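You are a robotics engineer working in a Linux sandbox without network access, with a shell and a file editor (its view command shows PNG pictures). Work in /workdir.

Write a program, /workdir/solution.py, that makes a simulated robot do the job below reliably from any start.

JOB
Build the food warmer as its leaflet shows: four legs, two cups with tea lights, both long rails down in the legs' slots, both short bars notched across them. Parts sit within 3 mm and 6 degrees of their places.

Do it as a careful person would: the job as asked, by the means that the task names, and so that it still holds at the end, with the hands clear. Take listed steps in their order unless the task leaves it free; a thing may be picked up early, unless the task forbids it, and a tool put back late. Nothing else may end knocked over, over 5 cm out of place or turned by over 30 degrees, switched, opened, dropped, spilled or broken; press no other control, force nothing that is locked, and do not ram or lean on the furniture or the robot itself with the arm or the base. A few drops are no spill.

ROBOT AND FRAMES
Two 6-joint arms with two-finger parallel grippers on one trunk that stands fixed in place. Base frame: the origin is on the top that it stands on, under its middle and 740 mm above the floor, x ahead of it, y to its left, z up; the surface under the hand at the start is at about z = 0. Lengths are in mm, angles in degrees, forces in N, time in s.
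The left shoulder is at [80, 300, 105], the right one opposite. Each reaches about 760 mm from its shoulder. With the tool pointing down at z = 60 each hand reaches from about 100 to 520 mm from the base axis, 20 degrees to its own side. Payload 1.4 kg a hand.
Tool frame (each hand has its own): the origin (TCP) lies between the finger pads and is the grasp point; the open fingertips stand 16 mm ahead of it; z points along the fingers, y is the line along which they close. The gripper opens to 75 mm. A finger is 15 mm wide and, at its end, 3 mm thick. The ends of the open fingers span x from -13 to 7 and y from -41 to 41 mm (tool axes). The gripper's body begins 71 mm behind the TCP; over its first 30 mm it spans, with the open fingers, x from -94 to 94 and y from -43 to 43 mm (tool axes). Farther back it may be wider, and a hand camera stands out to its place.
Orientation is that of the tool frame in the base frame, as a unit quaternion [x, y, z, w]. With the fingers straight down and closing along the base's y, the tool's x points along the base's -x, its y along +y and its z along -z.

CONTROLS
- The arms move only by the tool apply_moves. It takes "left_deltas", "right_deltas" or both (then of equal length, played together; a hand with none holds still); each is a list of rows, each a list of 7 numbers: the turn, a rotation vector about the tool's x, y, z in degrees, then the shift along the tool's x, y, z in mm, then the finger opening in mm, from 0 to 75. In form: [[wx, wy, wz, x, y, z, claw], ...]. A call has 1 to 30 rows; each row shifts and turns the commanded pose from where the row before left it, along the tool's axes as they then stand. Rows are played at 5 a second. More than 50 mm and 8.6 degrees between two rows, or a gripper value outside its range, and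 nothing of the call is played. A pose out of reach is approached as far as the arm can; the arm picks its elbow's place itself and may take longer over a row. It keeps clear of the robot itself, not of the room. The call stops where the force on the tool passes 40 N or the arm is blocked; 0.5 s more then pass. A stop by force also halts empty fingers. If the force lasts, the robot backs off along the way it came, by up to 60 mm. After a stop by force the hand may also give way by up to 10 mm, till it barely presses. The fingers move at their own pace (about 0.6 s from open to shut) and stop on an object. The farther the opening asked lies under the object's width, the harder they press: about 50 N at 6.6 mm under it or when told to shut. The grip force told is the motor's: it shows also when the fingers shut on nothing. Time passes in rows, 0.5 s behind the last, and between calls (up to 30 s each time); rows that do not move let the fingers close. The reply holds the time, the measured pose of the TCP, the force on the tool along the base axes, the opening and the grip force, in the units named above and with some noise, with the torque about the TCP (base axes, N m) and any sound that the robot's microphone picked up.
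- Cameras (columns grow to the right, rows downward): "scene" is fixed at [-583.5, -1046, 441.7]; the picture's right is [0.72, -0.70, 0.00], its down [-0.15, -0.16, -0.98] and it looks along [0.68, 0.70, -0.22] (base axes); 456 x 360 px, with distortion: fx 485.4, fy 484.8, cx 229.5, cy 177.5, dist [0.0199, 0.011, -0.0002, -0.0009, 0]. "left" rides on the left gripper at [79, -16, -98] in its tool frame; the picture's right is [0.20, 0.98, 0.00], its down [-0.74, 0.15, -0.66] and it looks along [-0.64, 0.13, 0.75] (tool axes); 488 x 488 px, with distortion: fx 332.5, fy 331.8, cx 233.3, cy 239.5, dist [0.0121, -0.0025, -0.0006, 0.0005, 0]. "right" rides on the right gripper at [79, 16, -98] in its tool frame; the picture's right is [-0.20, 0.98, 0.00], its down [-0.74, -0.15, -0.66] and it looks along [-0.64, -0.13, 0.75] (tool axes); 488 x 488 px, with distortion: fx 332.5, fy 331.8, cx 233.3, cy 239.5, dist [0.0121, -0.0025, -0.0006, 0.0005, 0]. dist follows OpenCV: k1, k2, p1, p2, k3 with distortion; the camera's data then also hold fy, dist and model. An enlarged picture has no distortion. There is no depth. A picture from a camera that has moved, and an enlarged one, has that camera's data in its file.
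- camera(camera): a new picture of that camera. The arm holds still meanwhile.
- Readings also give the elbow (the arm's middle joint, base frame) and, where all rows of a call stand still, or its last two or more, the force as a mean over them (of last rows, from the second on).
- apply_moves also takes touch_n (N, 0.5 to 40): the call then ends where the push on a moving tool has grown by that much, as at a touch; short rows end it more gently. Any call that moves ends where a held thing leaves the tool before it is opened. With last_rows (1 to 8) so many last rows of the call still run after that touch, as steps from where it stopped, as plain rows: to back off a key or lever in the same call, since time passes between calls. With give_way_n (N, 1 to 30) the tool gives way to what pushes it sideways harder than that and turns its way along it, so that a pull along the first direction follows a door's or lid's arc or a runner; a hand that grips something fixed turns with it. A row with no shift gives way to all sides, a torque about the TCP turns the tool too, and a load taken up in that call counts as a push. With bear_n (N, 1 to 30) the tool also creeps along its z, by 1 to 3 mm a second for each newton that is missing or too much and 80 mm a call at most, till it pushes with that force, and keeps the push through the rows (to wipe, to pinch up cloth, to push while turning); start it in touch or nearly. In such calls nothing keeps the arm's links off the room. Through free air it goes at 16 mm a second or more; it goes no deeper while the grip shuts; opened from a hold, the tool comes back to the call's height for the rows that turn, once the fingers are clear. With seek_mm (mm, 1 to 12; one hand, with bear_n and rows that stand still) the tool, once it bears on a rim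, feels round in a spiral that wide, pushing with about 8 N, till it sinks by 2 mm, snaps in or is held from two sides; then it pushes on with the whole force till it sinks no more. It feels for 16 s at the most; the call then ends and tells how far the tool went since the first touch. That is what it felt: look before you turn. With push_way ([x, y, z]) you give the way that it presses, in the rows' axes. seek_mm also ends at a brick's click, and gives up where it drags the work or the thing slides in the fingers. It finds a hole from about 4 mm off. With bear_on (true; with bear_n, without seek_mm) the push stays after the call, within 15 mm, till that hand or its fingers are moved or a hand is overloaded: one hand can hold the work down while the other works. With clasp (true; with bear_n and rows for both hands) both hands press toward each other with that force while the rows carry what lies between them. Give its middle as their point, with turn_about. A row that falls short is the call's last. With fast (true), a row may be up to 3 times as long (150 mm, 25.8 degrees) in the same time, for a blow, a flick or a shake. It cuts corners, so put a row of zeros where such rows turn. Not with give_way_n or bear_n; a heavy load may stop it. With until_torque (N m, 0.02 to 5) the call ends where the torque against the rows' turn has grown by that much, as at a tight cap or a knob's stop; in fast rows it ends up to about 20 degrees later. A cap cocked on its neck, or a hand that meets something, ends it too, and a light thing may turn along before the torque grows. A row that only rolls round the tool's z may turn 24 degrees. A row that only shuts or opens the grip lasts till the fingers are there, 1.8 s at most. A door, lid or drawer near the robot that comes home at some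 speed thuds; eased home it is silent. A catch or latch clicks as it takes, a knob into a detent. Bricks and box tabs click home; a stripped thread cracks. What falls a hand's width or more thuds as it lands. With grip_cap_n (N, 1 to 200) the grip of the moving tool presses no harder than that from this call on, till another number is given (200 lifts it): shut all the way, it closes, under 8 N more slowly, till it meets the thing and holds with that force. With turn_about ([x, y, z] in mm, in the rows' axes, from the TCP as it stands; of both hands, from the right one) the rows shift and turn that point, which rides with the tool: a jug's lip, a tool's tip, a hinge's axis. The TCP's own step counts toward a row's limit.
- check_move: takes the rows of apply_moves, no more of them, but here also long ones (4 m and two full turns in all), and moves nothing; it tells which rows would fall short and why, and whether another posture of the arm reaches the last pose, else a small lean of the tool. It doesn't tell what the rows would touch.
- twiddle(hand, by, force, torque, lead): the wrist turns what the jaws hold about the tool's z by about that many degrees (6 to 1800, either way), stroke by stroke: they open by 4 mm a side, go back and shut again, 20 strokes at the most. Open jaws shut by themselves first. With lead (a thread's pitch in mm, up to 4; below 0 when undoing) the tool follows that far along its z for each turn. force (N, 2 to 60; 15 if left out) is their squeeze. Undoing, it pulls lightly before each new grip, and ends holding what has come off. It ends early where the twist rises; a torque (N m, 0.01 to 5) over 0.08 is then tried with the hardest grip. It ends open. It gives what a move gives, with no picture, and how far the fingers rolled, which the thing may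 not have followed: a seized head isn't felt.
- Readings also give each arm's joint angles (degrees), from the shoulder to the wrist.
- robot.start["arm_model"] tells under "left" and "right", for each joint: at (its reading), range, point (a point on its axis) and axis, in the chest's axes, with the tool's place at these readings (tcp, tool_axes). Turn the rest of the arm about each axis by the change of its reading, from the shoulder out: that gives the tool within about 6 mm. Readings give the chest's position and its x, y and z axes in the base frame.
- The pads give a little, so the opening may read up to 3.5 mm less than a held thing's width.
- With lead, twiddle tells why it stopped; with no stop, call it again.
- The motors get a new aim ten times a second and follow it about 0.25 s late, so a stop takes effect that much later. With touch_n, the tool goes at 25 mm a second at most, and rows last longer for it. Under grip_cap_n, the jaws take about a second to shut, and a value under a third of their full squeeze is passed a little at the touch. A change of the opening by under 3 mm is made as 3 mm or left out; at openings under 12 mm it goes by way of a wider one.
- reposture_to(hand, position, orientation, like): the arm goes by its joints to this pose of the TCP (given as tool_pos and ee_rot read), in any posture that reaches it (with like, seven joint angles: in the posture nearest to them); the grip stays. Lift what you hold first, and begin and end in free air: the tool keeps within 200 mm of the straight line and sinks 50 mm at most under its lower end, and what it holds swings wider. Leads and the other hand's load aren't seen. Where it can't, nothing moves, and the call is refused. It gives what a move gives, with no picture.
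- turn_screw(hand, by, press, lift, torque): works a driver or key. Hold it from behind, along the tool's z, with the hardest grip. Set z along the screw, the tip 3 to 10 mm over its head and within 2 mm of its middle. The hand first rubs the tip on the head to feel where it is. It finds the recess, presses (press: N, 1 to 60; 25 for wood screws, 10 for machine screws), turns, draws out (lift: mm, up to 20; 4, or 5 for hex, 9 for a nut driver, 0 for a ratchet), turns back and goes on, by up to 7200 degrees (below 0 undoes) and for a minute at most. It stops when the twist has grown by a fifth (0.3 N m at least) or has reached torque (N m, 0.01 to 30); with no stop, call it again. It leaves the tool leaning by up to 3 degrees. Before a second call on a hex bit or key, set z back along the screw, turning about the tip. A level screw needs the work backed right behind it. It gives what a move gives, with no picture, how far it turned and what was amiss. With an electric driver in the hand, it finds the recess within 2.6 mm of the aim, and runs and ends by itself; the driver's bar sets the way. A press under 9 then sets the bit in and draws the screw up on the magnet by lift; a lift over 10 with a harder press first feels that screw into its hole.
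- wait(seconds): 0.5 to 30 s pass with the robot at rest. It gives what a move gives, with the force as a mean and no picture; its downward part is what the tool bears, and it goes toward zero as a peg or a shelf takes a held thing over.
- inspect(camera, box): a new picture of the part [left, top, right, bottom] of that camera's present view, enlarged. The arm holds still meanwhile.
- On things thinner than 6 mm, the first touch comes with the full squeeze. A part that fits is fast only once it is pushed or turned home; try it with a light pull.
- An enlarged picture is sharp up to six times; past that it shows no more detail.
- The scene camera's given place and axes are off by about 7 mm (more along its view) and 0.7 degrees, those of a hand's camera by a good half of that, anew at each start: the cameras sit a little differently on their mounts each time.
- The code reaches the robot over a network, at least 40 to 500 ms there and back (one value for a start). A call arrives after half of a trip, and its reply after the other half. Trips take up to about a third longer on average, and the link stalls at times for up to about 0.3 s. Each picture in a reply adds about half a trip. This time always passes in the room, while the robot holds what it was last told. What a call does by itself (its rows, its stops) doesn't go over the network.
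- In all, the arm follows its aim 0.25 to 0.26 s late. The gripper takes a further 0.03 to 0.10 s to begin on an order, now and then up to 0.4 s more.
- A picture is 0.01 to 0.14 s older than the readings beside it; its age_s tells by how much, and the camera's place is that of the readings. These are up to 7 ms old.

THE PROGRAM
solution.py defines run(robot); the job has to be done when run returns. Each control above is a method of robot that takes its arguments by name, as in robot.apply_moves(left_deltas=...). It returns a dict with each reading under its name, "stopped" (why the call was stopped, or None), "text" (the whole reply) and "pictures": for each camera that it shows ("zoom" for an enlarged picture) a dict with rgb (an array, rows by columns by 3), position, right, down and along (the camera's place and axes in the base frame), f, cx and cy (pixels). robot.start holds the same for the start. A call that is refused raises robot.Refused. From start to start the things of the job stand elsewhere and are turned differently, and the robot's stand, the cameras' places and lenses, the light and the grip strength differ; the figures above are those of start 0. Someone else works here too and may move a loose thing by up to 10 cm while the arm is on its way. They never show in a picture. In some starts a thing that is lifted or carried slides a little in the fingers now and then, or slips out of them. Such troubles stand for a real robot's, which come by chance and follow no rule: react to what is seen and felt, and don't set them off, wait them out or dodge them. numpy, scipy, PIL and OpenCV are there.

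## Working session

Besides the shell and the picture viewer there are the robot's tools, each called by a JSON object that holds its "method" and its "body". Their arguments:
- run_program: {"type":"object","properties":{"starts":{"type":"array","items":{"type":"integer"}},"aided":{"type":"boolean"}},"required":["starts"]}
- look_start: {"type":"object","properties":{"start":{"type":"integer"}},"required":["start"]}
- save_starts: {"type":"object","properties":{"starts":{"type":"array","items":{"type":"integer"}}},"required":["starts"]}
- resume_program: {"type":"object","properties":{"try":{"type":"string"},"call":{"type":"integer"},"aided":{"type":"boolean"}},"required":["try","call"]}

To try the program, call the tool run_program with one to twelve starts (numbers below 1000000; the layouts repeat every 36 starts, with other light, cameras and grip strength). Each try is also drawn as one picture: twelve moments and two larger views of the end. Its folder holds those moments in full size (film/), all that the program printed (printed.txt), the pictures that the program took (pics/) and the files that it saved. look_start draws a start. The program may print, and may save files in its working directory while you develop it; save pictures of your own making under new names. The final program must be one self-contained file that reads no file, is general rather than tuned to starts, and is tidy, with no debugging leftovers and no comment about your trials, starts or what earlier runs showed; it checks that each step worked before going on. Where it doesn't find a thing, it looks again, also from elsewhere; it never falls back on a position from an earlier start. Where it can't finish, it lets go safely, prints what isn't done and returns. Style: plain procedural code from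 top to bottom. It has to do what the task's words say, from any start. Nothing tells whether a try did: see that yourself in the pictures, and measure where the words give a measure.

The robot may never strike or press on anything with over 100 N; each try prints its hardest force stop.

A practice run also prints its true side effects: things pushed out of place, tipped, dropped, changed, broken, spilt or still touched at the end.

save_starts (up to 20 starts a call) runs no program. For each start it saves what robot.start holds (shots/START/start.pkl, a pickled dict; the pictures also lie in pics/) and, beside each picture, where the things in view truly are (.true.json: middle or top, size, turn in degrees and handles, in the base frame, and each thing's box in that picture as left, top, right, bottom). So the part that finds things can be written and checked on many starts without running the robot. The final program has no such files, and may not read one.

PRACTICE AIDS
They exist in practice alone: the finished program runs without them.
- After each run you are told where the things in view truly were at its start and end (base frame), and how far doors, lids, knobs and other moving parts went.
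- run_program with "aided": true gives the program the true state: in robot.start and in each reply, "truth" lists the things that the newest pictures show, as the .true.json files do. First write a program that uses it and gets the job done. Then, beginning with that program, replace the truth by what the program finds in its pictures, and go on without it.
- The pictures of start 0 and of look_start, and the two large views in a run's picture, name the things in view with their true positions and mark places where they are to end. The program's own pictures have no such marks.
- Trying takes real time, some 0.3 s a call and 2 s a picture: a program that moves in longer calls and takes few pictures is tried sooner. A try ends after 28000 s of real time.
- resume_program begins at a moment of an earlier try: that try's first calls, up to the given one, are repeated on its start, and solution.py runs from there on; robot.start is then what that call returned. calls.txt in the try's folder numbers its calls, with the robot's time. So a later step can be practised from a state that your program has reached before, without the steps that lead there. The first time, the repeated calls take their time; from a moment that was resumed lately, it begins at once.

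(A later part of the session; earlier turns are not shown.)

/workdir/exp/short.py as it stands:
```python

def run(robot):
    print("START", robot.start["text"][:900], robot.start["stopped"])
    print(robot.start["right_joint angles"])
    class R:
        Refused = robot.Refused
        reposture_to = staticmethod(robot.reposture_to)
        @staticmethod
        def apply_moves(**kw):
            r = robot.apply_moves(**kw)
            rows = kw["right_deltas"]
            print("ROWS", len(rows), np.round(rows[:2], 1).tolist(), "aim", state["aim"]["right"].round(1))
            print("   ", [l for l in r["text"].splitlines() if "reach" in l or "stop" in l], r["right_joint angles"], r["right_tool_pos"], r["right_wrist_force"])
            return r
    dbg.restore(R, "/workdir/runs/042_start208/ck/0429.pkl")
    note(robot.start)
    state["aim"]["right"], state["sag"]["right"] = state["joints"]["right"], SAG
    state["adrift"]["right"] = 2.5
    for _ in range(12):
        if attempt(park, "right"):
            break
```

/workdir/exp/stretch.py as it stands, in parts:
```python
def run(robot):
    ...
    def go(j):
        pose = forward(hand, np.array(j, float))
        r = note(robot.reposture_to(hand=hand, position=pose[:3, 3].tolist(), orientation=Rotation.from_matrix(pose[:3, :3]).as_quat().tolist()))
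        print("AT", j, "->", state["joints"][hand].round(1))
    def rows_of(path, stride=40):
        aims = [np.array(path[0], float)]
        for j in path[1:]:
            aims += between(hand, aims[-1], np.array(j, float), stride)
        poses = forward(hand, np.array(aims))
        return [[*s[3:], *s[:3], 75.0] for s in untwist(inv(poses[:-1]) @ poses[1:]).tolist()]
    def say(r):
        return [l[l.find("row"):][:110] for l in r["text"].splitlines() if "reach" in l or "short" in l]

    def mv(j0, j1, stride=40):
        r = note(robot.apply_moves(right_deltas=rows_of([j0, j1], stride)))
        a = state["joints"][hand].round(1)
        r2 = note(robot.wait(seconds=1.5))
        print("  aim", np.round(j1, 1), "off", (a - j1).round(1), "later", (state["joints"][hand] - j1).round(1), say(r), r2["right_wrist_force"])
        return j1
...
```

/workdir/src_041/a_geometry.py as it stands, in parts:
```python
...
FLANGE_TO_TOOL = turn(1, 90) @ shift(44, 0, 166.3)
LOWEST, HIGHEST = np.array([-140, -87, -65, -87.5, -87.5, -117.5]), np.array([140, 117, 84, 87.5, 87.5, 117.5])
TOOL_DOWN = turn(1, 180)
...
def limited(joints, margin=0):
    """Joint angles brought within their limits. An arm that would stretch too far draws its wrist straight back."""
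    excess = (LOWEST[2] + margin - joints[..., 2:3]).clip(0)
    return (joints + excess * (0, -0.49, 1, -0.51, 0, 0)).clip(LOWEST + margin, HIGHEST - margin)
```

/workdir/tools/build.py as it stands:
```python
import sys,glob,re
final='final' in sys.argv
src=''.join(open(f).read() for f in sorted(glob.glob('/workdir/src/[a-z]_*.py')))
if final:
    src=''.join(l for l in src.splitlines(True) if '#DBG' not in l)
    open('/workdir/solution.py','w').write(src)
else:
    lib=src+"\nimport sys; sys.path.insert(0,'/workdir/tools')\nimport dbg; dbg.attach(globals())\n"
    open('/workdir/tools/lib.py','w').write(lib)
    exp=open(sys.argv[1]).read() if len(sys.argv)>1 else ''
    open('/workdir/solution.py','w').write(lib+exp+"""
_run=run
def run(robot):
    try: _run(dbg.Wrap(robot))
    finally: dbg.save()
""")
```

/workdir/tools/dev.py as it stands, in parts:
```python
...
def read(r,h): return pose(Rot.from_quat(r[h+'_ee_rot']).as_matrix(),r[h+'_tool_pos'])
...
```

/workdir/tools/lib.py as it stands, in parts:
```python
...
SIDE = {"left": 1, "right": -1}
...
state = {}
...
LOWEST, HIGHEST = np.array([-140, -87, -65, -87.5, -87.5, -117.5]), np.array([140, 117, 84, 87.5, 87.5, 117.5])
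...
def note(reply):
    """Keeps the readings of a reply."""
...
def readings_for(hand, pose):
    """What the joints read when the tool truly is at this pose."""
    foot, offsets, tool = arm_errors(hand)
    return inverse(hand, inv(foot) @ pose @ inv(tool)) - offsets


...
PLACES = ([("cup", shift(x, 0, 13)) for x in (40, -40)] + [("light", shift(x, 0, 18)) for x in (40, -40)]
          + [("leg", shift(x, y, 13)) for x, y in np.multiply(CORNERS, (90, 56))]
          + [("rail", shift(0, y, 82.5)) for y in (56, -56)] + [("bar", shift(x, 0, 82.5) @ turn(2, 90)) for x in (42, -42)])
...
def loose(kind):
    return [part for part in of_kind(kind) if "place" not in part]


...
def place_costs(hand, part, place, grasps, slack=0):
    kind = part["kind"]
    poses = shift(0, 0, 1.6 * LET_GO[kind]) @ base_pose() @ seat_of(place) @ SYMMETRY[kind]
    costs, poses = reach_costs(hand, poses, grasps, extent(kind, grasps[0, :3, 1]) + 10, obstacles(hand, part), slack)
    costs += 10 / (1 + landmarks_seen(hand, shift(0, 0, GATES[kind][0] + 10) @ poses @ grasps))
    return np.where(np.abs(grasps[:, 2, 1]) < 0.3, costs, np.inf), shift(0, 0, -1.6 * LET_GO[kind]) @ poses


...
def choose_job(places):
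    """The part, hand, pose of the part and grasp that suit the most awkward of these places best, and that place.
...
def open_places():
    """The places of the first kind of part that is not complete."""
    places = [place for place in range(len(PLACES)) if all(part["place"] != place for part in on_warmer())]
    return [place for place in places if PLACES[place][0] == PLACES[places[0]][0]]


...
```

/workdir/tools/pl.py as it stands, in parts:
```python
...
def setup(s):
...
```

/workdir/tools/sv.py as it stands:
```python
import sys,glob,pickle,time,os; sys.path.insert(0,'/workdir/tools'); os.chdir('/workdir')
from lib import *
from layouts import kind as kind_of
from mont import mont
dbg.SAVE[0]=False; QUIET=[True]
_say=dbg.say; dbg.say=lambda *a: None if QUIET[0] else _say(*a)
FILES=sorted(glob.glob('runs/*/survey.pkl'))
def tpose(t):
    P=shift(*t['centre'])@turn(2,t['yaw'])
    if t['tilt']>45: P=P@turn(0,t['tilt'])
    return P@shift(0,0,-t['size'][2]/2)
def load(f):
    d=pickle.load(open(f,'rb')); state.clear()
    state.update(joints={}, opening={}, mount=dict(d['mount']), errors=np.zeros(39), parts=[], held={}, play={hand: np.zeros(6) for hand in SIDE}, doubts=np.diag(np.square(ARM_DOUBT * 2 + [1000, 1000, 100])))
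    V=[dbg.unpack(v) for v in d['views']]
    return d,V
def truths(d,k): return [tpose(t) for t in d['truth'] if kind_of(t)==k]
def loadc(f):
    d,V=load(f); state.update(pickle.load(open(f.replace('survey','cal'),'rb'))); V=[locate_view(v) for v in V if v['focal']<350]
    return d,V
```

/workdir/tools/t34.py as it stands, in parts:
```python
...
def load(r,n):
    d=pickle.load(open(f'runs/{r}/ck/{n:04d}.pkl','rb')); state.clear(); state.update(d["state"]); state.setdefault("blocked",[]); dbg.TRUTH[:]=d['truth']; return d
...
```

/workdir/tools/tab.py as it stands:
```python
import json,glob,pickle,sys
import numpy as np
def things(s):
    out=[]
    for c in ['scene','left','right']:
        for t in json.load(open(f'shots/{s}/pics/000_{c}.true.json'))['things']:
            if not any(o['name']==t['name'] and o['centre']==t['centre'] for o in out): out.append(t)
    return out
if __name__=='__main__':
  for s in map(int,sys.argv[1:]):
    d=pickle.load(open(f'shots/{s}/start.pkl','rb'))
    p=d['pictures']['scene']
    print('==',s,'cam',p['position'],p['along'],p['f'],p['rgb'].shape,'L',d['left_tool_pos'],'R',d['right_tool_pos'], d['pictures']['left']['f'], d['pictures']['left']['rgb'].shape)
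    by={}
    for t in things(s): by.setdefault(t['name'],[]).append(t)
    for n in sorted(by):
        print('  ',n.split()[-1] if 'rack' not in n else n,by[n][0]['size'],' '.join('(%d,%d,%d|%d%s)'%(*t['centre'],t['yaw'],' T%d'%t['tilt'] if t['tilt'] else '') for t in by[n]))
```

```bash
cd /workdir && head -12 runs/046_start208/printed.txt | cut -c1-220; cat tools/pl.py; ls -d runs/03[5-9]* runs/040* | tr '\n' ' '; grep -n "def noted" -A14 tools/dbg.py; grep -n "def led" -A14 tools/dbg.py
```

```text
AT [ 20.   22.6 -30.   70.   17.6 -49.5] -> [ 20.5  23.3 -29.3  71.5  15.7 -45.1]
  aim [ 20.   22.6 -30.   70.   17.6 -49.5] off [ 0.5  0.6  0.8  1.3 -1.5  1.1] later [ 0.5  0.7  0.5  1.5 -1.3  1. ] [] [-1.7, -0.1, -1.7]
  aim [ 20.   15.6 -30.   75.   17.6 -49.5] off [ 0.5  1.8 -0.7 -0.8 -1.3  1.1] later [ 0.4  1.9 -1.  -0.2 -1.3  1. ] [] [0.6, 0.7, -1.6]
  aim [ 20.    8.6 -30.   80.   17.6 -49.5] off [ 0.2  0.6 -0.9 -1.6 -1.   0.8] later [ 0.2  0.6 -0.8 -1.3 -1.1  0.9] [] [2.7, 1.9, 2.9]
  aim [ 20.    1.6 -30.   85.   17.6 -49.5] off [ 0.2  1.  -1.4 -1.2 -1.1  0.7] later [ 0.2  0.8 -0.9 -1.1 -1.1  0.6] [] [1.5, 1.5, 3.1]
AT [ 20.    34.85 -55.    70.    17.6  -49.5 ] -> [ 20.1  34.  -52.4  70.4  16.7 -48.8]
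  aim [ 20.   34.9 -55.   70.   17.6 -49.5] off [ 0.1 -0.8  0.8 -0.8 -0.9  0.6] later [ 0.1 -0.8  0.4 -0.7 -0.9  0.6] [] [-5.7, -1.2, -4.8]
  aim [ 20.   27.9 -55.   75.   17.6 -49.5] off [ 0.2  0.3  0.6 -2.  -1.   0.7] later [ 0.2 -0.2  1.7 -2.2 -1.   0.7] [] [2.5, -0.3, 2.0]
  aim [ 20.   20.9 -55.   80.   17.6 -49.5] off [ 0.2  1.1 -0.2 -1.5 -1.   0.6] later [ 0.1  1.  -0.1 -0.7 -1.   0.5] [] [-0.2, -0.5, -1.1]
  aim [ 20.   13.9 -55.   85.   17.6 -49.5] off [ 0.1  2.1 -1.9 -3.6 -1.   0.6] later [-0.   2.2 -2.  -3.5 -0.9  0.5] [] [1.8, 0.9, 0.1]
AT [ 20.    39.75 -65.    70.    17.6  -49.5 ] -> [ 20.1  39.3 -61.4  70.8  16.5 -48.8]
  aim [ 20.   39.8 -65.   70.   17.6 -49.5] off [ 0.1 -3.   3.7 -3.1 -1.   0.7] later [ 0.1 -2.   2.4 -2.  -1.   0.6] [] [-6.7, -1.6, -7.2]
from sv import *
from tab import things
LEAF={2:(583,-215),4:(583,-15),5:(583,-215),9:(583,-215),11:(583,-115),15:(583,-215),20:(583,-115),21:(583,-215),22:(533,35),24:(583,-215),26:(583,-215),30:(583,-115),31:(533,-165),32:(583,85),34:(583,-215)}
EXTRA={13:[(157,211)],14:[(502,52)],17:[(230,263)],20:[(59,449)],21:[(164,439)],6:[(191,199)],32:[(501,375)]}
def setup(s):
    T=things(s); state.clear()
    class R: start=pickle.load(open('shots/%d/start.pkl'%s,'rb'))
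    begin(R); state['joints']={h:parked(h) for h in SIDE}; state['aim']=dict(state['joints']); state['play']={h:np.zeros(6) for h in SIDE}
    B=[tpose(t) for t in T if kind_of(t)=='base'][0]; state['errors'][36:]=B[0,3],B[1,3],yaw_of(B)
    state['parts']=[dict(kind=kind_of(t),pose=tpose(t)) for t in T if kind_of(t) in GATES]+[dict(kind='cup',pose=shift(*p,0)) for p in EXTRA.get(s,[])]
    L=[t['centre'][:2] for t in T if kind_of(t)=='leaflet']; L=L[0] if L else LEAF[s]
    lo=min(at(p['pose'],[(SIZE[p['kind']][0]*a,0,0) for a in(1,-1)])[:,1].min() for p in state['parts'])-65
    state['table_ends']=(646 if s in(13,22,31) else 694,800)
    state['racks']=[block(shift(*p['pose'][:2,3],0)@turn(2,yaw_of(p['pose'])),24,24,28) for p in loose('leg')]
    state['fixtures']=[leaflet_block(shift(L[0]-96,L[1],0)),block(shift(500,lo-300,0),170,300,215),block(shift(300,lo-300,0),100,300,80)]
if __name__=='__main__':
  for s in (map(int,sys.argv[1:]) if len(sys.argv)>1 else range(36)):
    setup(s); out=[]; t0=time.time(); C=[]; dbg.say=lambda *a: C.append(a)
    out.append('far%.0f'%max(norm(p['pose'][:2,3]-base_pose()[:2,3]) for p in state['parts']))
    out.append('vp%s'%[len(viewpoints(h,base_pose()[:3,3],240,480,6,150)) or -len(viewpoints(h,base_pose()[:3,3],480,700,6,150)) for h in SIDE])
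    while open_places():
        pl=open_places(); k=PLACES[pl[0]][0]; job=None
        try: job=choose_job(pl)
        except RuntimeError: pass
        if not job:
            out.append(k+':NONE'); part=(loose(k) or [dict(kind=k)])[0]; place=pl[0]
            if 'pose' not in part: state['parts'].append(part)
        else:
            part,h,P,g,place=job; out.append('%s%s%.0f'%(k[:2],h[0].upper(),max(c[2] for c in C[-1][2]) if C[-1][0]=='jobs' else -C[-1][2][0][1]))
            if place in SIDE: place=pl[0]
        part.update(place=place,on_base=PLACES[place][1])
    print(s,*out,'%.0fs'%(time.time()-t0))
runs/035_start64 runs/036_start50 runs/037_start64 runs/038_start108 runs/038_start109 runs/038_start110 runs/038_start111 runs/038_start112 runs/038_start113 runs/038_start114 runs/038_start115 runs/038_start116 runs/038_start117 runs/038_start118 runs/038_start119 runs/039_start120 runs/039_start121 runs/039_start122 runs/039_start123 runs/039_start124 runs/039_start125 runs/039_start126 runs/039_start127 runs/039_start128 runs/039_start129 runs/039_start130 runs/039_start131 runs/040_start132 runs/040_start133 runs/040_start134 runs/040_start135 runs/040_start136 runs/040_start137 runs/040_start138 runs/040_start139 runs/040_start140 runs/040_start141 runs/040_start142 runs/040_start143 10:def noted(r):
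11-    st=G['g']['state']
12-    if 'aim' in st:
13-        LOG.append(dict(call=CALLS[0],aim={k:np.array(v) for k,v in st['aim'].items()},q=dict(st['joints']),r={k:v for k,v in r.items() if k not in('pictures','arm_model','truth')}))
14-def overlay(v,shape,pose,bl,im=None,col=(0,255,0),step=5):
15-    g=G['g']
16-    if im is None: im=v['rgb'][:,:,::-1].copy()
17-    P,D=g['edge_points'](v,shape,pose,bl,step)
18-    for u in g['pixels'](v,g['at'](pose,P)): cv2.circle(im,(int(u[0]*16),int(u[1]*16)),8,col,-1,cv2.LINE_AA,4)
19-    return im
20-def fitted(views,shape,res,blockers,guess,cov=None):
21-    g=G['g']; N[0]+=1; kind=([k for k,s in list(g['SHAPES'].items())+list(g['HELD_SHAPES'].items())+[('ends',s) for s in g['ENDS'].values()] if s is shape]+['warmer' if len(shape[0])>100 else 'fingers'])[0]
22-    say('fit',N[0],kind,'share',res[2],'off',g['untwist'](np.linalg.inv(guess)@res[0]),'sd',np.sqrt(np.diag(res[1])))
23-    if not SAVE[0]: return
24-    os.makedirs('fits',exist_ok=True)
46:def led(hand,path,moving,way,free):
47-    st=G['g']['state']; LED.append(dict(call=CALLS[0],hand=hand,start=path[0],end=path[-1],n=len(path),moving=moving,way=way,free=free,aim=st['aim'][hand],q=st['joints'][hand],play=st['play'][hand],sag=st['sag'][hand],drag=st['drag'][hand]))
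48-def kind_of(t): return t['name'].split()[-1] if 'rack' not in t['name'] else t['name']
49-NOW=[]
50-def seen_truth(T):
51-    NOW[:]=NOW[-12:]+[T or []]
52-    for t in T or []:
53-        TRUTH[:]=[o for o in TRUTH if not(o['name']==t['name'] and np.linalg.norm(np.subtract(o['centre'],t['centre']))<3)]+[t]
54-def off(kind,P):
55-    g=G['g']; T=[t for t in TRUTH if kind_of(t)==kind]; m=g['middle'](kind,P)
56-    if not T: return '%s %s y%.0f t%.0f'%(kind,m.round(),g['yaw_of'](P),g['tilt_of'](P))
57-    t=min(T,key=lambda t:np.linalg.norm(m-t['centre']))
58-    return '%s(%.0f,%.0f) e%s y%.0f t%.0f'%(kind,*m[:2],(m-t['centre']).round(),0 if kind in('cup','light') else (g['yaw_of'](P)-t['yaw']+90)%180-90,g['tilt_of'](P))
59-def parts():
60-    g=G['g']; say('PARTS',*[off(p['kind'],g['pose_of'](p)) for p in g['state']['parts']],'base',g['state']['errors'][36:])
```

```bash
cd /workdir && ls runs/040_start140 runs/039_start123; python - <<'E'
import pickle,glob,numpy as np
for f in sorted(glob.glob('runs/0[34]*/log.pkl')):
    if int(f[5:8])<38: continue
    try: L=pickle.load(open(f,'rb'))
    except Exception as e: print(f,e); continue
    if isinstance(L,tuple): L=L[0]
    if isinstance(L,dict): L=L.get('log',L)
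    a=np.array([[l['aim'][h][2] for h in('left','right')] for l in L]).min(1)
    p=np.array([[l['aim'][h][3] for h in('left','right')] for l in L]).max(1)
    print(f[5:17],len(a),'min %.0f'%a.min(),[(t,int((a<t).sum())) for t in(-45,-50,-55,-60)],'short',sum('out of reach' in l['r'].get('text','') for l in L))
E
```

```text
runs/039_start123:
calls.txt
ck
dbg.txt
film
film.png
fits
log.pkl
looked_0493.pkl
looked_0524.pkl
looked_0547.pkl
pics
printed.txt
solution.py
surveyed.pkl

runs/040_start140:
calls.txt
ck
dbg.txt
film
film.png
fits
log.pkl
pics
printed.txt
solution.py
surveyed.pkl
038_start108 381 min -65 [(-45, 10), (-50, 8), (-55, 5), (-60, 2)] short 0
038_start109 405 min -65 [(-45, 17), (-50, 12), (-55, 11), (-60, 9)] short 0
038_start110 350 min -53 [(-45, 4), (-50, 2), (-55, 0), (-60, 0)] short 0
038_start111 347 min -65 [(-45, 6), (-50, 4), (-55, 2), (-60, 1)] short 0
038_start112 359 min -65 [(-45, 4), (-50, 2), (-55, 1), (-60, 1)] short 0
038_start113 338 min -65 [(-45, 5), (-50, 4), (-55, 4), (-60, 2)] short 0
038_start114 356 min -56 [(-45, 9), (-50, 6), (-55, 2), (-60, 0)] short 0
038_start115 382 min -65 [(-45, 21), (-50, 7), (-55, 5), (-60, 3)] short 0
038_start116 363 min -65 [(-45, 6), (-50, 4), (-55, 2), (-60, 2)] short 0
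038_start117 376 min -57 [(-45, 3), (-50, 1), (-55, 1), (-60, 0)] short 0
038_start118 385 min -65 [(-45, 11), (-50, 7), (-55, 3), (-60, 1)] short 0
038_start119 367 min -54 [(-45, 4), (-50, 1), (-55, 0), (-60, 0)] short 0
039_start120 344 min -65 [(-45, 2), (-50, 1), (-55, 1), (-60, 1)] short 0
039_start121 402 min -65 [(-45, 5), (-50, 4), (-55, 3), (-60, 1)] short 0
039_start122 434 min -63 [(-45, 9), (-50, 5), (-55, 4), (-60, 1)] short 0
039_start123 559 min -65 [(-45, 6), (-50, 3), (-55, 3), (-60, 3)] short 1
039_start124 357 min -51 [(-45, 3), (-50, 1), (-55, 0), (-60, 0)] short 0
039_start125 496 min -65 [(-45, 38), (-50, 32), (-55, 24), (-60, 15)] short 0
039_start126 384 min -65 [(-45, 43), (-50, 17), (-55, 12), (-60, 9)] short 0
039_start127 363 min -63 [(-45, 9), (-50, 6), (-55, 5), (-60, 3)] short 0
039_start128 351 min -52 [(-45, 1), (-50, 1), (-55, 0), (-60, 0)] short 0
039_start129 349 min -65 [(-45, 11), (-50, 5), (-55, 3), (-60, 3)] short 0
039_start130 348 min -60 [(-45, 3), (-50, 3), (-55, 3), (-60, 1)] short 0
039_start131 383 min -65 [(-45, 22), (-50, 10), (-55, 6), (-60, 3)] short 0
040_start132 405 min -65 [(-45, 20), (-50, 12), (-55, 10), (-60, 5)] short 0
040_start133 379 min -55 [(-45, 6), (-50, 3), (-55, 0), (-60, 0)] short 0
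040_start134 439 min -65 [(-45, 33), (-50, 15), (-55, 12), (-60, 6)] short 0
040_start135 421 min -65 [(-45, 13), (-50, 8), (-55, 6), (-60, 3)] short 0
040_start136 407 min -65 [(-45, 21), (-50, 10), (-55, 9), (-60, 3)] short 0
040_start137 369 min -64 [(-45, 12), (-50, 7), (-55, 4), (-60, 2)] short 0
040_start138 362 min -60 [(-45, 4), (-50, 2), (-55, 1), (-60, 1)] short 0
040_start139 500 min -65 [(-45, 3), (-50, 2), (-55, 2), (-60, 2)] short 0
040_start140 356 min -59 [(-45, 12), (-50, 7), (-55, 2), (-60, 0)] short 1
040_start141 413 min -55 [(-45, 3), (-50, 3), (-55, 0), (-60, 0)] short 0
040_start142 422 min -65 [(-45, 10), (-50, 7), (-55, 4), (-60, 1)] short 0
040_start143 328 min -65 [(-45, 5), (-50, 4), (-55, 3), (-60, 2)] short 0
042_start207 445 min -65 [(-45, 20), (-50, 12), (-55, 8), (-60, 7)] short 0
042_start208 393 min -65 [(-45, 19), (-50, 16), (-55, 12), (-60, 8)] short 0
043_start208 4 min -19 [(-45, 0), (-50, 0), (-55, 0), (-60, 0)] short 1
044_start208 9 min -57 [(-45, 2), (-50, 2), (-55, 1), (-60, 0)] short 7
045_start208 18 min -16 [(-45, 0), (-50, 0), (-55, 0), (-60, 0)] short 0
046_start208 45 min -16 [(-45, 0), (-50, 0), (-55, 0), (-60, 0)] short 0
```

```bash
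cd /workdir && cat src/j_work.py
```

```text
# ---------------------------------------------------------------- taking and putting

# How well a part has to be lined up over a rim, and how far it can be off once it sits: along and about x, y and z.
LEEWAY = dict(cup=(0.6, 0.6, 2, 2, 2, 20), light=(0.8, 0.8, 2, 2.5, 2.5, 20), leg=(0.6, 0.6, 2, 1.5, 1.5, 1.7),
              rail=(1.4, 0.7, 2, 2, 0.8, 0.4), bar=(1, 1, 2, 2, 1.2, 0.8))
PLAY = dict(cup=(0.6, 0.6, 0.3, 0.3, 0.3, 0.1), light=(1.2, 1.2, 0.3, 0.3, 0.3, 0.1), leg=(0.4, 0.4, 0.15, 0.2, 0.2, 1),
            rail=(0.8, 0.5, 0.2, 2, 0.1, 0.3), bar=(0.8, 0.8, 0.2, 2, 0.15, 0.5))
GRIP = dict(cup=25, light=15, leg=200, rail=200, bar=200)
HOVER, UP, PATIENCE = 4.5, np.array([0, 0, 1.0]), 30
# How a part that stands on a rim is rubbed about: along x, along y and about z.
RUBS = {kind: [(0, 0, 0), (2.5, 0, spin), (-2.5, 0, -spin), (0, 2.5, spin), (0, -2.5, -spin)]
        for kind, spin in dict(cup=0, light=0, leg=4).items()}
RUBS["rail"] = RUBS["bar"] = [(0, 0, 0), (3.5, 0, 0), (-3.5, 0, 0)] + [(0, 2.5 * y, 1.6 * spin) for y, spin in CORNERS]


def line_up(hand, tool, leeway, tries=16):
    """Settles the tool at a pose, judged by the error at its pads."""
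    goal = readings_for(hand, tool)
    settle(hand, goal, slopes_of(hand, goal, shift(*PAD)) / np.c_[[2, 1.2, 1.5, 1.5, 3, 1.5]] / leeway, tries)


def approach(hand, part, grasp, opening, way=UP):
    """Brings a hand over a part and measures that from near by. Tells whether it lies as was planned for."""
    kind, planned = part["kind"], part["pose"]
    tool = planned @ grasp
    state["tried"].append((hand, readings_for(hand, tool)))
    over = middle(kind, planned) @ way + min(extent(kind, way @ planned[:3, :3]), SIZE[kind][2] + 25) / 2 + 10
    over -= (at(tool, hand_balls(hand, opening)[BODY_BALLS:, :3]) @ way).min()
    stands = [shift(*way * (max(over + back * tool[:3, 2] @ way, 0) + up)) @ tool @ shift(0, 0, -back)
              for up in (0, 30) for back in (70, 45, 20)]
    joints = readings_for(hand, np.array(stands))
    gaps = clearance(hand, joints, hand_balls(hand, 75), obstacles(hand, part))[0]
    merits = np.minimum(gaps, 12) + 3 * np.minimum(joint_room(joints), 0) - trunk_costs(hand, joints, 75)
    travel(hand, limited(joints[merits.argmax()]), 75)
    for spread in (8, 2):
        sight(hand, part, spread)
        change = untwist(inv(planned) @ part["pose"])
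        if norm(change[:3]) > 35 or norm(change[3:]) > 15:
            return False
        if spread == 8:
            play(hand, [], claw=opening, rest=4)
            glide(hand, shift(*over * way) @ part["pose"] @ grasp)
    line_up(hand, shift(*over * way) @ part["pose"] @ grasp, 2)
    return True


def take(hand, part, grasp):
    """Picks a part up, or takes it from the other hand."""
    kind, offered = part["kind"], OTHER[hand] in state["held"]
    width, way = extent(kind, grasp[:3, 1]), part["pose"][:3, 2] if offered else UP
    if not approach(hand, part, grasp, width + (SPARE if offered else spare_for(part["pose"])), way):
        return
    tool = part["pose"] @ grasp
    glide(hand, shift(*way) @ tool, 6)
    if (at(true_pose(hand), PAD) - at(tool, PAD)) @ way < 9:
        line_up(hand, tool, 1, 4)
    if norm(at(true_pose(hand), PAD) - at(tool, PAD)) > 5:
        glide(hand, shift(*way * 40) @ true_pose(hand), 6, free=False)
        forget(part)
        state["blocked"].append(tool[:3, 3])
        raise RuntimeError(f"something is in the way to a {kind}")
    relax(hand, claw=0, rest=6, grip_cap_n=GRIP[kind])
    dbg.say("gripped", kind, state["opening"][hand])  #DBG
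    if not (2 if part["meant_for"] is None else width - 4) < state["opening"][hand] < width + 2.5:
        withdraw(hand, max(width, state["opening"][hand]), way * 40)
        forget(part)
        raise RuntimeError(f"the fingers missed a {kind}")
    state["held"] = {hand: part}
    part.update(in_hand=inv(grasp), grasp=grasp, width=min(width, state["opening"][hand] + 2), bias=np.zeros(3), tries=0)
    if not offered:
        part["origin"] = part["pose"]
        glide(hand, shift(0, 0, 35) @ true_pose(hand), 4, free=False)


def holds(hand):
    return -4 < state["opening"][hand] - state["held"][hand]["width"] < 2.5


def relax(hand, **options):
    """Takes the push out of an arm without moving it."""
    play(hand, state["joints"][hand] + sag_and_drag(hand, angles(hand)[None])[0], **options)


def withdraw(hand, width, way):
    """Opens the fingers a little and draws them away."""
    relax(hand, rest=1)
    play(hand, [], claw=width + 12, rest=4)
    glide(hand, shift(*way) @ true_pose(hand), 6, free=False)


def let_go(hand):
    part = state["held"][hand]
    part["pose"] = pose_of(part)
    del state["held"][hand]
    withdraw(hand, part["width"], UP * (50 if part["kind"] == "leg" else 30))


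def put_down(hand):
    """Lets go of a part at a free spot of the table: upright, or as it lay, or failing that as it hangs in the fingers.
    Then it has to be found anew."""
    part, blocks = state["held"][hand], obstacles(hand)
    kind, tool = part["kind"], inv(part["in_hand"])
    x, y, yaw = state["random"].uniform((150, state["stretch"][0], 0), (470, state["stretch"][1], 360), (600, 3)).T
    rests, hanging = [np.eye(4)] * (part["meant_for"] is not None) + [part["origin"]], grasp(np.eye(4), 10) @ part["in_hand"]
    for least, rest in [*itertools.product((70, 40, 20), rests), (40, hanging), (10, hanging)]:
        low = min(lowest(kind, rest), at(rest @ tool, hand_balls(hand, part["width"])[:, :3])[:, 2].min())
        spots = shift(x, y, -low) @ turn(2, yaw) @ shift(*-middle(kind, rest)[:2], 0) @ rest
        points = at(spots, part_balls(kind, np.eye(4))[:, :3])
        spots = spots[np.min([distance(points, other).min(1) for other in blocks], 0) > least]
        costs, poses = reach_costs(hand, spots, tool[None], part["width"] + 12, blocks, slack=3) if len(spots) else ([np.inf], None)
        if costs[0] < np.inf:
            dbg.say("PUT DOWN", kind, costs[0], untwist(poses[0]))  #DBG
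            travel(hand, raised(hand, limited(readings_for(hand, poses[0] @ tool)), [45])[0])
            glide(hand, poses[0] @ tool, 4, free=False)
            let_go(hand)
            return forget(part)
    raise RuntimeError(f"there is no place to put a {kind} down")


def hand_over(giver, places):
    """Passes the held part to the other hand, which takes it the right way up."""
    part, taker = state["held"][giver], OTHER[giver]
    park(taker)
    _, joints, grasp = hand_over_plan(giver, part, part["in_hand"], taker_wishes(taker, part, places))
    if joints is None:
        put_down(giver)
        raise RuntimeError(f"a {part['kind']} cannot be brought to its place as it was held")
    travel(giver, joints)
    see_held(giver, look_at(giver, part["kind"], pose_of(part)))
    part["pose"], width = pose_of(part), part["width"]
    attempt(take, taker, part, grasp)
    empty = giver if taker in state["held"] else taker
    if empty == giver:
        withdraw(giver, width, -60 * true_pose(giver)[:3, 2])
    else:
        glide(taker, true_pose(taker) @ shift(0, 0, -50), 6, free=False)
    park(empty)


def height_over(hand, seat):
    """How far the higher end of the held part is above its seat."""
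    part = state["held"][hand]
    reach = 0.8 * SIZE[part["kind"]][0]
    return at(inv(seat) @ pose_of(part), [(reach, 0, 0), (-reach, 0, 0)])[:, 2].max()


def is_down(hand, seat, allowance=0):
    """Whether the held part has passed its last rim. Its middle is measured better than its ends."""
    part = state["held"][hand]
    return height_over(hand, seat) < 6 and (inv(seat) @ pose_of(part))[2, 3] < GATES[part["kind"]][-1] - 2 + allowance


def stroke_model(hand, seat, gate):
    """The joint angles from which the shoulder alone would swing the held part into a gate, and the weights of their errors."""
    part = state["held"][hand]
    goal = readings_for(hand, seat @ shift(0, 0, gate) @ inv(part["in_hand"]))
    slopes = slopes_of(hand, goal, part["in_hand"])
    shoulder = np.eye(6)[1] / slopes[2, 1]
    weights = slopes - np.outer((slopes @ shoulder) * (1, 1, 0, 1, 1, 1), slopes[2])
    return goal + HOVER * shoulder, weights / np.array(LEEWAY[part["kind"]])[:, None], shoulder


def pass_gate(hand, base, seat, gate):
    """Lines the held part up over a rim and swings it in. Gives the base's pose as last measured, or None if it would not line up."""
    goal, weights, shoulder = stroke_model(hand, base @ seat, gate)
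    for _ in range(4):
        if norm(weights @ (angles(hand) - goal)) > 7 and gate == GATES[state["held"][hand]["kind"]][0]:
            glide(hand, true_pose(hand, goal + 13 * shoulder), 6)
            settle(hand, goal + 10 * shoulder, weights / 3.5, 5)
        settle(hand, goal, weights)
        base = measure(hand)
        goal, weights, shoulder = stroke_model(hand, base @ seat, gate)
        dbg.say("hover", weights @ (angles(hand) - goal))  #DBG
        if norm(weights @ (angles(hand) - goal)) < 1.6:
            break
    if norm(weights @ (angles(hand) - goal)) > 4:
        return None
    for push in (3, 6):
        if height_over(hand, base @ seat) > gate - 2:
            lead(hand, [angles(hand) - (height_over(hand, base @ seat) - gate + push) * shoulder], free=False)
            dbg.say("stroke", untwist(inv(base @ seat) @ pose_of(state["held"][hand])))  #DBG
    return base


def lower(hand, seat):
    """Leads the held part down to its seat, and rubs it about where it comes to a stand too high."""
    part = state["held"][hand]
    height, end, rubs, stands = height_over(hand, seat), LET_GO[part["kind"]], RUBS[part["kind"]], 0
    while height > end + 1 and stands < (1 if is_down(hand, seat) else len(rubs)):
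        x, y, spin = rubs[stands]
        glide(hand, seat @ shift(x, y, max(height - 8, end - 3)) @ turn(2, spin) @ inv(part["in_hand"]), 3, free=False)
        height, last = height_over(hand, seat), height
        stands = 0 if height < last - 2 else stands + 1
        dbg.say("down", stands, untwist(inv(seat) @ pose_of(part)))  #DBG


def seat_for(hand, place):
    """The pose on the base in which a hand can bring its part to a place, or None."""
    part = state["held"][hand]
    costs, seats = place_costs(hand, part, place, inv(part["in_hand"])[None], slack=3)
    return inv(base_pose()) @ seats[0] if costs[0] < np.inf else None


def put(hand, place):
    """Sets the held part into its place and checks that it sits."""
    part = state["held"][hand]
    kind, seat, gate = part["kind"], seat_for(hand, place), GATES[part["kind"]][0]
    park(OTHER[hand])
    entry = limited(readings_for(hand, base_pose() @ seat @ shift(0, 0, gate) @ inv(part["in_hand"])))
    state["tried"].append((hand, entry))
    travel(hand, raised(hand, entry, [70 if kind == "leg" else 40])[0])
    if landmarks_seen(hand, true_pose(hand)) < 2:
        see_held(hand, look_at(hand, kind, pose_of(part)))
        if seat_for(hand, place) is None:
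            return
        glide(hand, base_pose() @ seat @ shift(0, 0, gate + 20) @ inv(part["in_hand"]))
    state["doubts"][36:, 36:] += np.diag([0.5, 0.5, 0.2]) ** 2
    base = measure(hand)
    for tried in range(4):
        if seat_for(hand, place) is None:
            return
        base = pass_gate(hand, base, seat, gate)
        if base is None:
            break
        lower(hand, base @ seat)
        base = measure(hand)
        height = height_over(hand, base @ seat)
        dbg.say("PASSED", kind, gate, "height", height, untwist(inv(base @ seat) @ pose_of(part)))  #DBG
        if norm((inv(base @ seat) @ pose_of(part))[:2, 3]) > max(4.5, gate / 3):
            break
        if is_down(hand, base @ seat, tried / 2):
            let_go(hand)
            glide(hand, true_pose(hand) @ shift(0, 0, -25), claw=75, free=False)
            return check(hand, part, place)
        gate = min(GATES[kind], key=lambda gate: abs(gate - height))
        if abs(gate - height) < 4 and gate > 5:
            # It stands on the rim, which tells how far it was misjudged along the line of sight.
            ray = true_pose(hand)[:3, :3] @ (part["in_hand"][:3, 3] - state["mount"][hand][:3, 3])
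            correction = 0.7 * (gate - height) * ray / min(ray[2], -0.6 * norm(ray)) @ true_pose(hand)[:3, :3]
            part.update(bias=part["bias"] + correction, in_hand=shift(*correction) @ part["in_hand"])
        glide(hand, shift(0, 0, gate + HOVER - height) @ true_pose(hand), 3, free=False)
    raise RuntimeError(f"a {kind} does not go in")


def sits(kind, pose, seat, eye):
    """Whether a pose is that of the seat, allowing for an error along the line of sight."""
    offset = min(inv(seat) @ pose @ SYMMETRY[kind], key=lambda offset: norm(untwist(offset)[3:]))
    ends = np.array([(x * SIZE[kind][0], 0, SIZE[kind][2]) for x in (0.7, -0.7)])
    seen = at(offset, ends)
    rays = unit(seen - at(inv(seat), eye))
    depths = (ends - seen)[:, 2:] / rays[:, 2:]
    return np.abs(depths).max() < 7 and np.abs(seen + depths * rays - ends).max() < 2.7 and norm(untwist(offset)[3:]) < 6


def judge(views, part, place):
    """The pose on the base of a part that sits in this place. If it does not, gives None and measures it as loose."""
    kind, nominal = PLACES[place]
    base = see_base(views, placed(SHAPES[kind][1], base_pose() @ nominal))
    if base is None:
        return None
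    seat, others = base @ seat_of(place), solids_near(at(base, nominal[:3, 3]), part)
    bound, _, bound_share = fit(views, SHAPES[kind], [seat], doubt(PLAY[kind]), others)
    guesses = [seat @ shift(0, 0, gate) for gate in GATES[kind]] + list(seat @ ALIKE[kind]) + [part["pose"]]
    free, _, share = fit(views, SHAPES[kind], guesses, doubt((2, 2, 2, 3, 2, 0.1 if SIZE[kind][3] else 2)), others)
    off = untwist(inv(base @ nominal) @ bound)
    dbg.say("CHECK", kind, bound_share, off, "free", share, untwist(inv(base @ nominal) @ free))  #DBG
    if max(share, bound_share) > 0.5 and sits(kind, bound if bound_share > share - 0.02 else free, seat, views[0]["pose"][:3, 3]):
        return nominal @ twist(off * (1, 1, 0, kind in ("rail", "bar"), 0, not SIZE[kind][3]))
    if share > part["share"]:
        part.update(pose=free, share=share)


def check(hand, part, place):
    """Looks whether a part sits in its place, from the side if it is flat or in doubt. Then it counts as part of the warmer."""
    kind, nominal = PLACES[place]
    target, part["share"] = base_pose() @ nominal, 0
    postures = viewpoints(hand, middle(kind, target), 170, 300, 2, floor=60, across=target[:3, 0])
    for joints in [None] * (kind not in ("rail", "bar") or not postures) + postures:
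        if joints is not None:
            travel(hand, joints)
        on_base = judge(look_at(hand, kind, target), part, place)
        if on_base is not None:
            return part.update(place=place, on_base=on_base)
    if part["share"] < 0.55:
        forget(part)
    raise RuntimeError(f"a {kind} does not sit in its place")


def open_places():
    """The places of the first kind of part that is not complete."""
    places = [place for place in range(len(PLACES)) if all(part["place"] != place for part in on_warmer())]
    return [place for place in places if PLACES[place][0] == PLACES[places[0]][0]]


def bring(hand, places):
    """Takes the held part to the place it was meant for or to another, passes it on, or puts it back for a new grip."""
    part = state["held"][hand]
    part["tries"] += 1
    if part["tries"] > 3 or part["meant_for"] is None:
        return put_down(hand)
    for place in sorted(places, key=lambda place: place != part["meant_for"]):
        if part["meant_for"] != OTHER[hand] and seat_for(hand, place) is not None:
            return put(hand, place)
    hand_over(hand, places)


def after_slip(hand, places):
    """Looks whether a part that left the fingers has dropped into its place. Otherwise it has to be found anew.
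    One that has only turned between the fingers is put down."""
    part = state["held"][hand]
    relax(hand, rest=6)
    if state["opening"][hand] > 2.5:
        return part.update(width=state["opening"][hand] + 1.5, meant_for=None)
    part["pose"] = pose_of(part)
    del state["held"][hand]
    park(hand)
    target = middle(part["kind"], part["pose"])
    for place in places:
        if norm((target - at(base_pose(), PLACES[place][1][:3, 3]))[:2]) < 25:
            for joints in viewpoints(hand, target, 170, 350, 1, floor=60):
                travel(hand, joints, 75)
                return check(hand, part, place)
    forget(part)


def next_step(places):
    kind = PLACES[places[0]][0]
    for hand in state["held"]:
        if not holds(hand):
            return after_slip(hand, places)
    for hand in list(state["adrift"]):
        park(hand)
    if "base" in state["last_seen"]:
        return look_for("base")
    for hand in state["held"]:
        return bring(hand, places)
    if missing(kind):
        look_for(kind)
    job = choose_job(places) or clearing_job(kind)
    if not job:
        for part in loose(kind):
            forget(part)
        raise RuntimeError(f"no {kind} is within reach")
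    part, hand, part["pose"], grasp, part["meant_for"] = job
    park(OTHER[hand])
    take(hand, part, grasp)


def attempt(step, *arguments):
    """Runs a step and tells whether it went through. Any trouble is printed."""
    try:
        step(*arguments)
    except (RuntimeError, state["robot"].Refused) as trouble:
        print(trouble)
        dbg.say("TROUBLE", trouble)  #DBG
        return False
    return True


def work():
    steps = 0
    while open_places() and steps < PATIENCE:
        dbg.checkpoint()  #DBG
        done = len(on_warmer())
        attempt(next_step, open_places())
        steps += 1
        if len(on_warmer()) > done:
            steps, state["tried"], state["blocked"] = 0, [], []
    for hand in SIDE:
        if hand in state["held"]:
            attempt(put_down, hand)
        if hand in state["held"]:
            attempt(let_go, hand)
        attempt(park, hand)


def run(robot):
    begin(robot)
    if any(attempt(survey, openings) for openings in ((75, 75, 10), (10, 75, 75), (75, 10, 75))):
        work()
    left_over = [kind for place, (kind, _) in enumerate(PLACES) if all(part["place"] != place for part in on_warmer())]
    print("Not in place: " + ", ".join(left_over) if left_over else "The food warmer is built.")
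```

```bash
cd /workdir && cat > tools/elb.py <<'E'
from pl import *
lim=float(sys.argv[1]); LOWEST[2]=lim
for s in range(36):
    setup(s); out=[]; C=[]; dbg.say=lambda *a: C.append(a); tot=0; ho=0
    while open_places():
        pl=open_places(); k=PLACES[pl[0]][0]
        job=choose_job(pl)
        if not job:
            out.append(k+':NONE'); part=(loose(k) or [dict(kind=k)])[0]; place=pl[0]
            if 'pose' not in part: state['parts'].append(part)
        else:
            part,h,P,g,place=job
            cost=max(c[2] for c in C[-1][2]) if C[-1][0]=='jobs' else C[-1][2][0][1]
            e=[readings_for(h,P@g)[2]]
            if place in SIDE: place=pl[0]; ho+=1
            else:
                c,ps=place_costs(h,part,place,g[None]); e.append(readings_for(h,ps[0]@g)[2])
            tot+=cost
            if min(e)<-42 or cost>20: out.append('%s%s c%.0f e%s'%(k[:2],h[0].upper(),cost,np.round(e).astype(int).tolist()))
        part.update(place=place,on_base=PLACES[place][1])
    print(s,'tot%.0f ho%d'%(tot,ho),*out,flush=True)
E
cd tools && (python elb.py -65 > /tmp/e65.txt 2>&1 & python elb.py -57 > /tmp/e57.txt 2>&1; wait); paste -d'\n' /tmp/e65.txt /tmp/e57.txt | cut -c1-170
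```

```text
0 tot51 ho0
0 tot51 ho0
1 tot65 ho0
1 tot65 ho0
2 tot55 ho0
2 tot55 ho0
3 tot49 ho0
3 tot49 ho0
4 tot65 ho0
4 tot65 ho0
5 tot48 ho0
5 tot48 ho0
6 tot66 ho1
6 tot66 ho1
7 tot52 ho0
7 tot52 ho0
8 tot52 ho0
8 tot52 ho0
9 tot56 ho0 baL c8 e[-47, 40]
9 tot57 ho0
10 tot62 ho0
10 tot62 ho0
11 tot57 ho0
11 tot57 ho0
12 tot60 ho0
12 tot61 ho0
13 tot66 ho0
13 tot66 ho0
14 tot70 ho1 raR c21 e[26]
14 tot70 ho1 raR c21 e[26]
15 tot57 ho0
15 tot57 ho0
16 tot50 ho0
16 tot50 ho0
17 tot79 ho0
17 tot82 ho0
18 tot59 ho0
18 tot60 ho0
19 tot62 ho0
19 tot62 ho0
20 tot61 ho0
20 tot61 ho0
21 tot54 ho0
21 tot54 ho0
22 tot63 ho0
22 tot63 ho0
23 tot57 ho0
23 tot57 ho0
24 tot65 ho0
24 tot65 ho0
25 tot53 ho0
25 tot53 ho0
26 tot114 ho1 leL c25 e[55, -20] baL c19 e[20, -44]
26 tot124 ho1 leL c25 e[55, -20] baL c26 e[49, -42]
27 tot60 ho0
27 tot62 ho0
28 tot67 ho1 cup:NONE light:NONE baL c28 e[8]
28 tot67 ho1 cup:NONE light:NONE baL c28 e[8]
29 tot53 ho0
29 tot53 ho0
30 tot52 ho0
30 tot52 ho0
31 tot64 ho0 raL c18 e[-45, 51]
31 tot67 ho0 raL c20 e[-45, 51]
32 tot58 ho0
32 tot58 ho0
33 tot60 ho0
33 tot60 ho0
34 tot62 ho0
34 tot62 ho0
35 tot53 ho0 cup:NONE
35 tot53 ho0 cup:NONE
```

```bash
cd /workdir && sed -i 's/np.array(\[-140, -87, -65, -87.5/np.array([-140, -87, -56, -87.5/; s/excess = (LOWEST\[2\] + margin - joints/excess = (LOWEST[2] + 2 * margin - joints/' src/a_geometry.py && diff src/a_geometry.py src_041/a_geometry.py; grep -n "STRETCHED\b.*=\|FOLDED\b.*=" src/*.py; grep -n "\-6[0-9]" src/e_room.py src/i_look.py src/f_find.py | head; python tools/build.py exp/short.py
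```

```text
133c133
< LOWEST, HIGHEST = np.array([-140, -87, -56, -87.5, -87.5, -117.5]), np.array([140, 117, 84, 87.5, 87.5, 117.5])
---
> LOWEST, HIGHEST = np.array([-140, -87, -65, -87.5, -87.5, -117.5]), np.array([140, 117, 84, 87.5, 87.5, 117.5])
172c172
<     excess = (LOWEST[2] + 2 * margin - joints[..., 2:3]).clip(0)
---
>     excess = (LOWEST[2] + margin - joints[..., 2:3]).clip(0)
src/i_look.py:5:FOLDED, STRETCHED = (-36, 8, 81, -24, -108), (-12, -18, 76, -36, -108)
src/e_room.py:31:                            (-34, -60, 9), (-50, -94, 11.5)):
```

{"method": "resume_program", "body": {"try": "041_start208", "call": 488}}

```text
start 208: the program ran to its end; ended at 862 s after 7 calls; force stops 0; side effects: none; picture: runs/047_start208/film.png
truly, at the start (base frame, mm): cast iron warmer base middle [368.0, 42.0, 18.0], turned -91.0 degrees; slotted brass leg middle [448.0, 293.0, 52.0], turned -93.0 degrees; slotted brass leg middle [512.0, 289.0, 52.0], turned -3.0 degrees; slotted brass leg middle [445.0, 229.0, 52.0], turned -3.0 degrees; slotted brass leg middle [508.0, 225.0, 52.0], turned -93.0 degrees; long steel rail middle [357.0, -256.0, 20.0], turned -86.0 degrees; short copper bar middle [277.0, -261.0, 20.0], turned -86.0 degrees; tea light middle [119.0, 24.0, 12.0], turned 150.0 degrees; long steel rail middle [416.0, -275.0, 20.0], turned -104.0 degrees; short copper bar middle [131.0, -272.0, 12.0], turned 92.0 degrees; red candle cup middle [521.0, 89.0, 10.0], turned 62.0 degrees; tea light middle [207.0, -91.0, 12.0], turned -7.0 degrees; leg rack middle [478.0, 259.0, 14.0], turned -93.0 degrees; bar rack middle [337.0, -257.0, 9.0], turned -86.0 degrees; warmer leaflet middle [583.0, -315.0, 133.0], turned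 -90.0 degrees; white nozzle middle [311.0, -486.0, 28.0], turned -90.0 degrees
truly, at the end (base frame, mm): cast iron warmer base middle [368.0, 42.0, 18.0], turned -91.0 degrees; slotted brass leg middle [309.0, -47.0, 57.0], turned -91.0 degrees; slotted brass leg middle [314.0, 133.0, 57.0], turned -91.0 degrees; slotted brass leg middle [425.0, 131.0, 57.0], turned -91.0 degrees; slotted brass leg middle [422.0, -49.0, 57.0], turned -91.0 degrees; long steel rail middle [423.0, 41.0, 94.0], turned -91.0 degrees; short copper bar middle [277.0, -261.0, 20.0], turned -86.0 degrees; red candle cup middle [367.0, 1.0, 23.0], turned -63.0 degrees; tea light middle [368.0, 1.0, 30.0], turned 29.0 degrees; long steel rail middle [416.0, -275.0, 20.0], turned -104.0 degrees; short copper bar middle [131.0, -272.0, 12.0], turned 92.0 degrees; red candle cup middle [368.0, 83.0, 23.0], turned 62.0 degrees; tea light middle [369.0, 83.0, 30.0], turned 66.0 degrees; square post middle [435.0, -545.0, 104.0], turned -90.0 degrees; square post middle [435.0, -645.0, 104.0], turned -90.0 degrees; round plunger rod middle [435.0, -595.0, 72.0], turned -90.0 degrees
288.9]
right hand out of reach, approached as far as the arm can: row 2 (row 2: joint 4 at its end (1 is at the shoulder); short by 23.0 mm and 6.0 degrees)
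right joints allow a turn about the tool's z of: [0.0, -60.0]
chest position: [-0.0, -0.1, 105.1]
chest axes: [[1.0, 0.0, 0.0], [0.0, 1.0, 0.0],  None
[39.7, 45.9, 0.0, 34.7, 73.1, 72.4, -49.5]
ROWS 6 [[1.5, -1.3, -0.6, -5.6, 3.0, -19.5, 75.0], [0.3, -0.2, -0.1, -3.1, 4.1, -15.9, 75.0]] aim [ 39.7  34.1 -51.   73.4  17.6 -49.5]
    ['right hand out of reach, approached as far as the arm can: row 2 (row 2: joint 4 at its end (1 is at the shoulder); short by 17.0 mm and 0.0 degrees)'] [39.6, 41.8, 0.0, 35.1, 77.5, 72.4, -49.6] [433.6, 33.2, 184.3] [4.1, 3.8, 0.6]
the right arm did not get through: it fell short
ROWS 3 [[1.5, -1.3, -0.6, -3.5, -0.0, -8.4, 75.0], [1.5, -1.3, -0.6, -3.1, 0.4, -8.2, 75.0]] aim [ 39.7  32.9 -46.   70.1  17.5 -49.6]
    [] [39.6, 35.4, 0.0, 40.0, 78.8, 72.3, -49.7] [414.1, 16.9, 208.7] [2.7, 3.3, 2.0]
ROWS 30 [[-4.1, 2.5, 2.6, 12.5, 19.6, -10.7, 75.0], [1.7, -0.3, 7.6, 15.6, -9.3, -15.0, 75.0]] aim [-54.2 -10.2 -19.   74.7  36.   98.7]
    ['right hand out of reach, approached as far as the arm can: row 2 (row 2: joint 4 at its end (1 is at the shoulder); short by 25.0 mm and 8.0 degrees)'] [39.0, 33.9, 0.0, 41.7, 79.6, 71.3, -49.7] [408.3, 9.1, 211.1] [4.4, 4.8, 1.8]
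the right arm did not get through: it fell short
ROWS 30 [[1.2, -1.9, 0.3, 0.3, 4.5, -8.0, 75.0], [1.7, -0.4, 7.6, 14.9, -8.9, -14.7, 75.0]] aim [-54.2 -10.4 -18.6  74.6  36.1  98.7]
    ['right hand out of reach, approached as far as the arm can: row 10 (row 10: joint 4 at its end (1 is at the shoulder); short by 11.0 mm and 4.0 degrees)'] [10.9, 22.5, 0.0, 46.2, 81.5, 68.5, -9.3] [447.2, -170.0, 271.6] [5.2, 2.1, 1.4]
the right arm did not get through: it fell short
ROWS 25 [[-0.4, -2.0, 0.2, 5.5, 3.1, -4.5, 75.0], [1.2, -1.5, 7.6, 1.6, -12.4, -13.2, 75.0]] aim [-60.6 -13.1 -17.1  74.6  37.2 107.5]
    ['right hand out of reach, approached as far as the arm can: row 16 (row 16: joint 4 at its end (1 is at the shoulder); short by 19.0 mm and 7.0 degrees)'] [-37.3, 2.0, 0.0, 56.3, 86.7, 60.3, 60.5] [370.9, -391.7, 373.0] [2.3, -2.2, 4.3]
the right arm did not get through: it fell short
ROWS 12 [[-3.9, -1.8, -2.0, -6.6, 13.8, -1.7, 75.0], [-3.9, -1.8, -2.0, -6.6, 13.9, -1.8, 75.0]] aim [-60.6 -13.1 -17.1  74.6  37.2 107.5]
    [] [-61.5, -13.1, 0.0, 72.1, 78.3, 53.0, 106.9] [307.3, -475.0, 414.8] [1.0, -2.0, 4.8]
```

```bash
cd /workdir && python - <<'E'
s=open('exp/stretch.py').read()
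s=s[:s.index("    def mv(")]+'''
    home = np.array([0, 10, -20, 60, 0, 0.])
    for shoulder in (15, 35):
      for elbow in (-35, -45, -55, -65):
        go(home); j = home
        out = []
        for pitch in (55, 65, 72, 78, 83, 87):
            j1 = np.array([0, shoulder, elbow, pitch, 10, -30.])
            rows = rows_of([j, j1]); j = j1
            r = note(robot.apply_moves(right_deltas=rows + [[0] * 6 + [75]] * 4))
            out.append("%d:%s%s" % (pitch, (state["joints"][hand] - j1)[1:4].round().astype(int).tolist(), "!" if say(r) else ""))
        print(shoulder, elbow, *out)
'''
s=s.replace('''        print("AT", j, "->", state["joints"][hand].round(1))\n''','')
open('exp/stretch.py','w').write(s)
E
python tools/build.py exp/stretch.py
```

```text
(no output)
```

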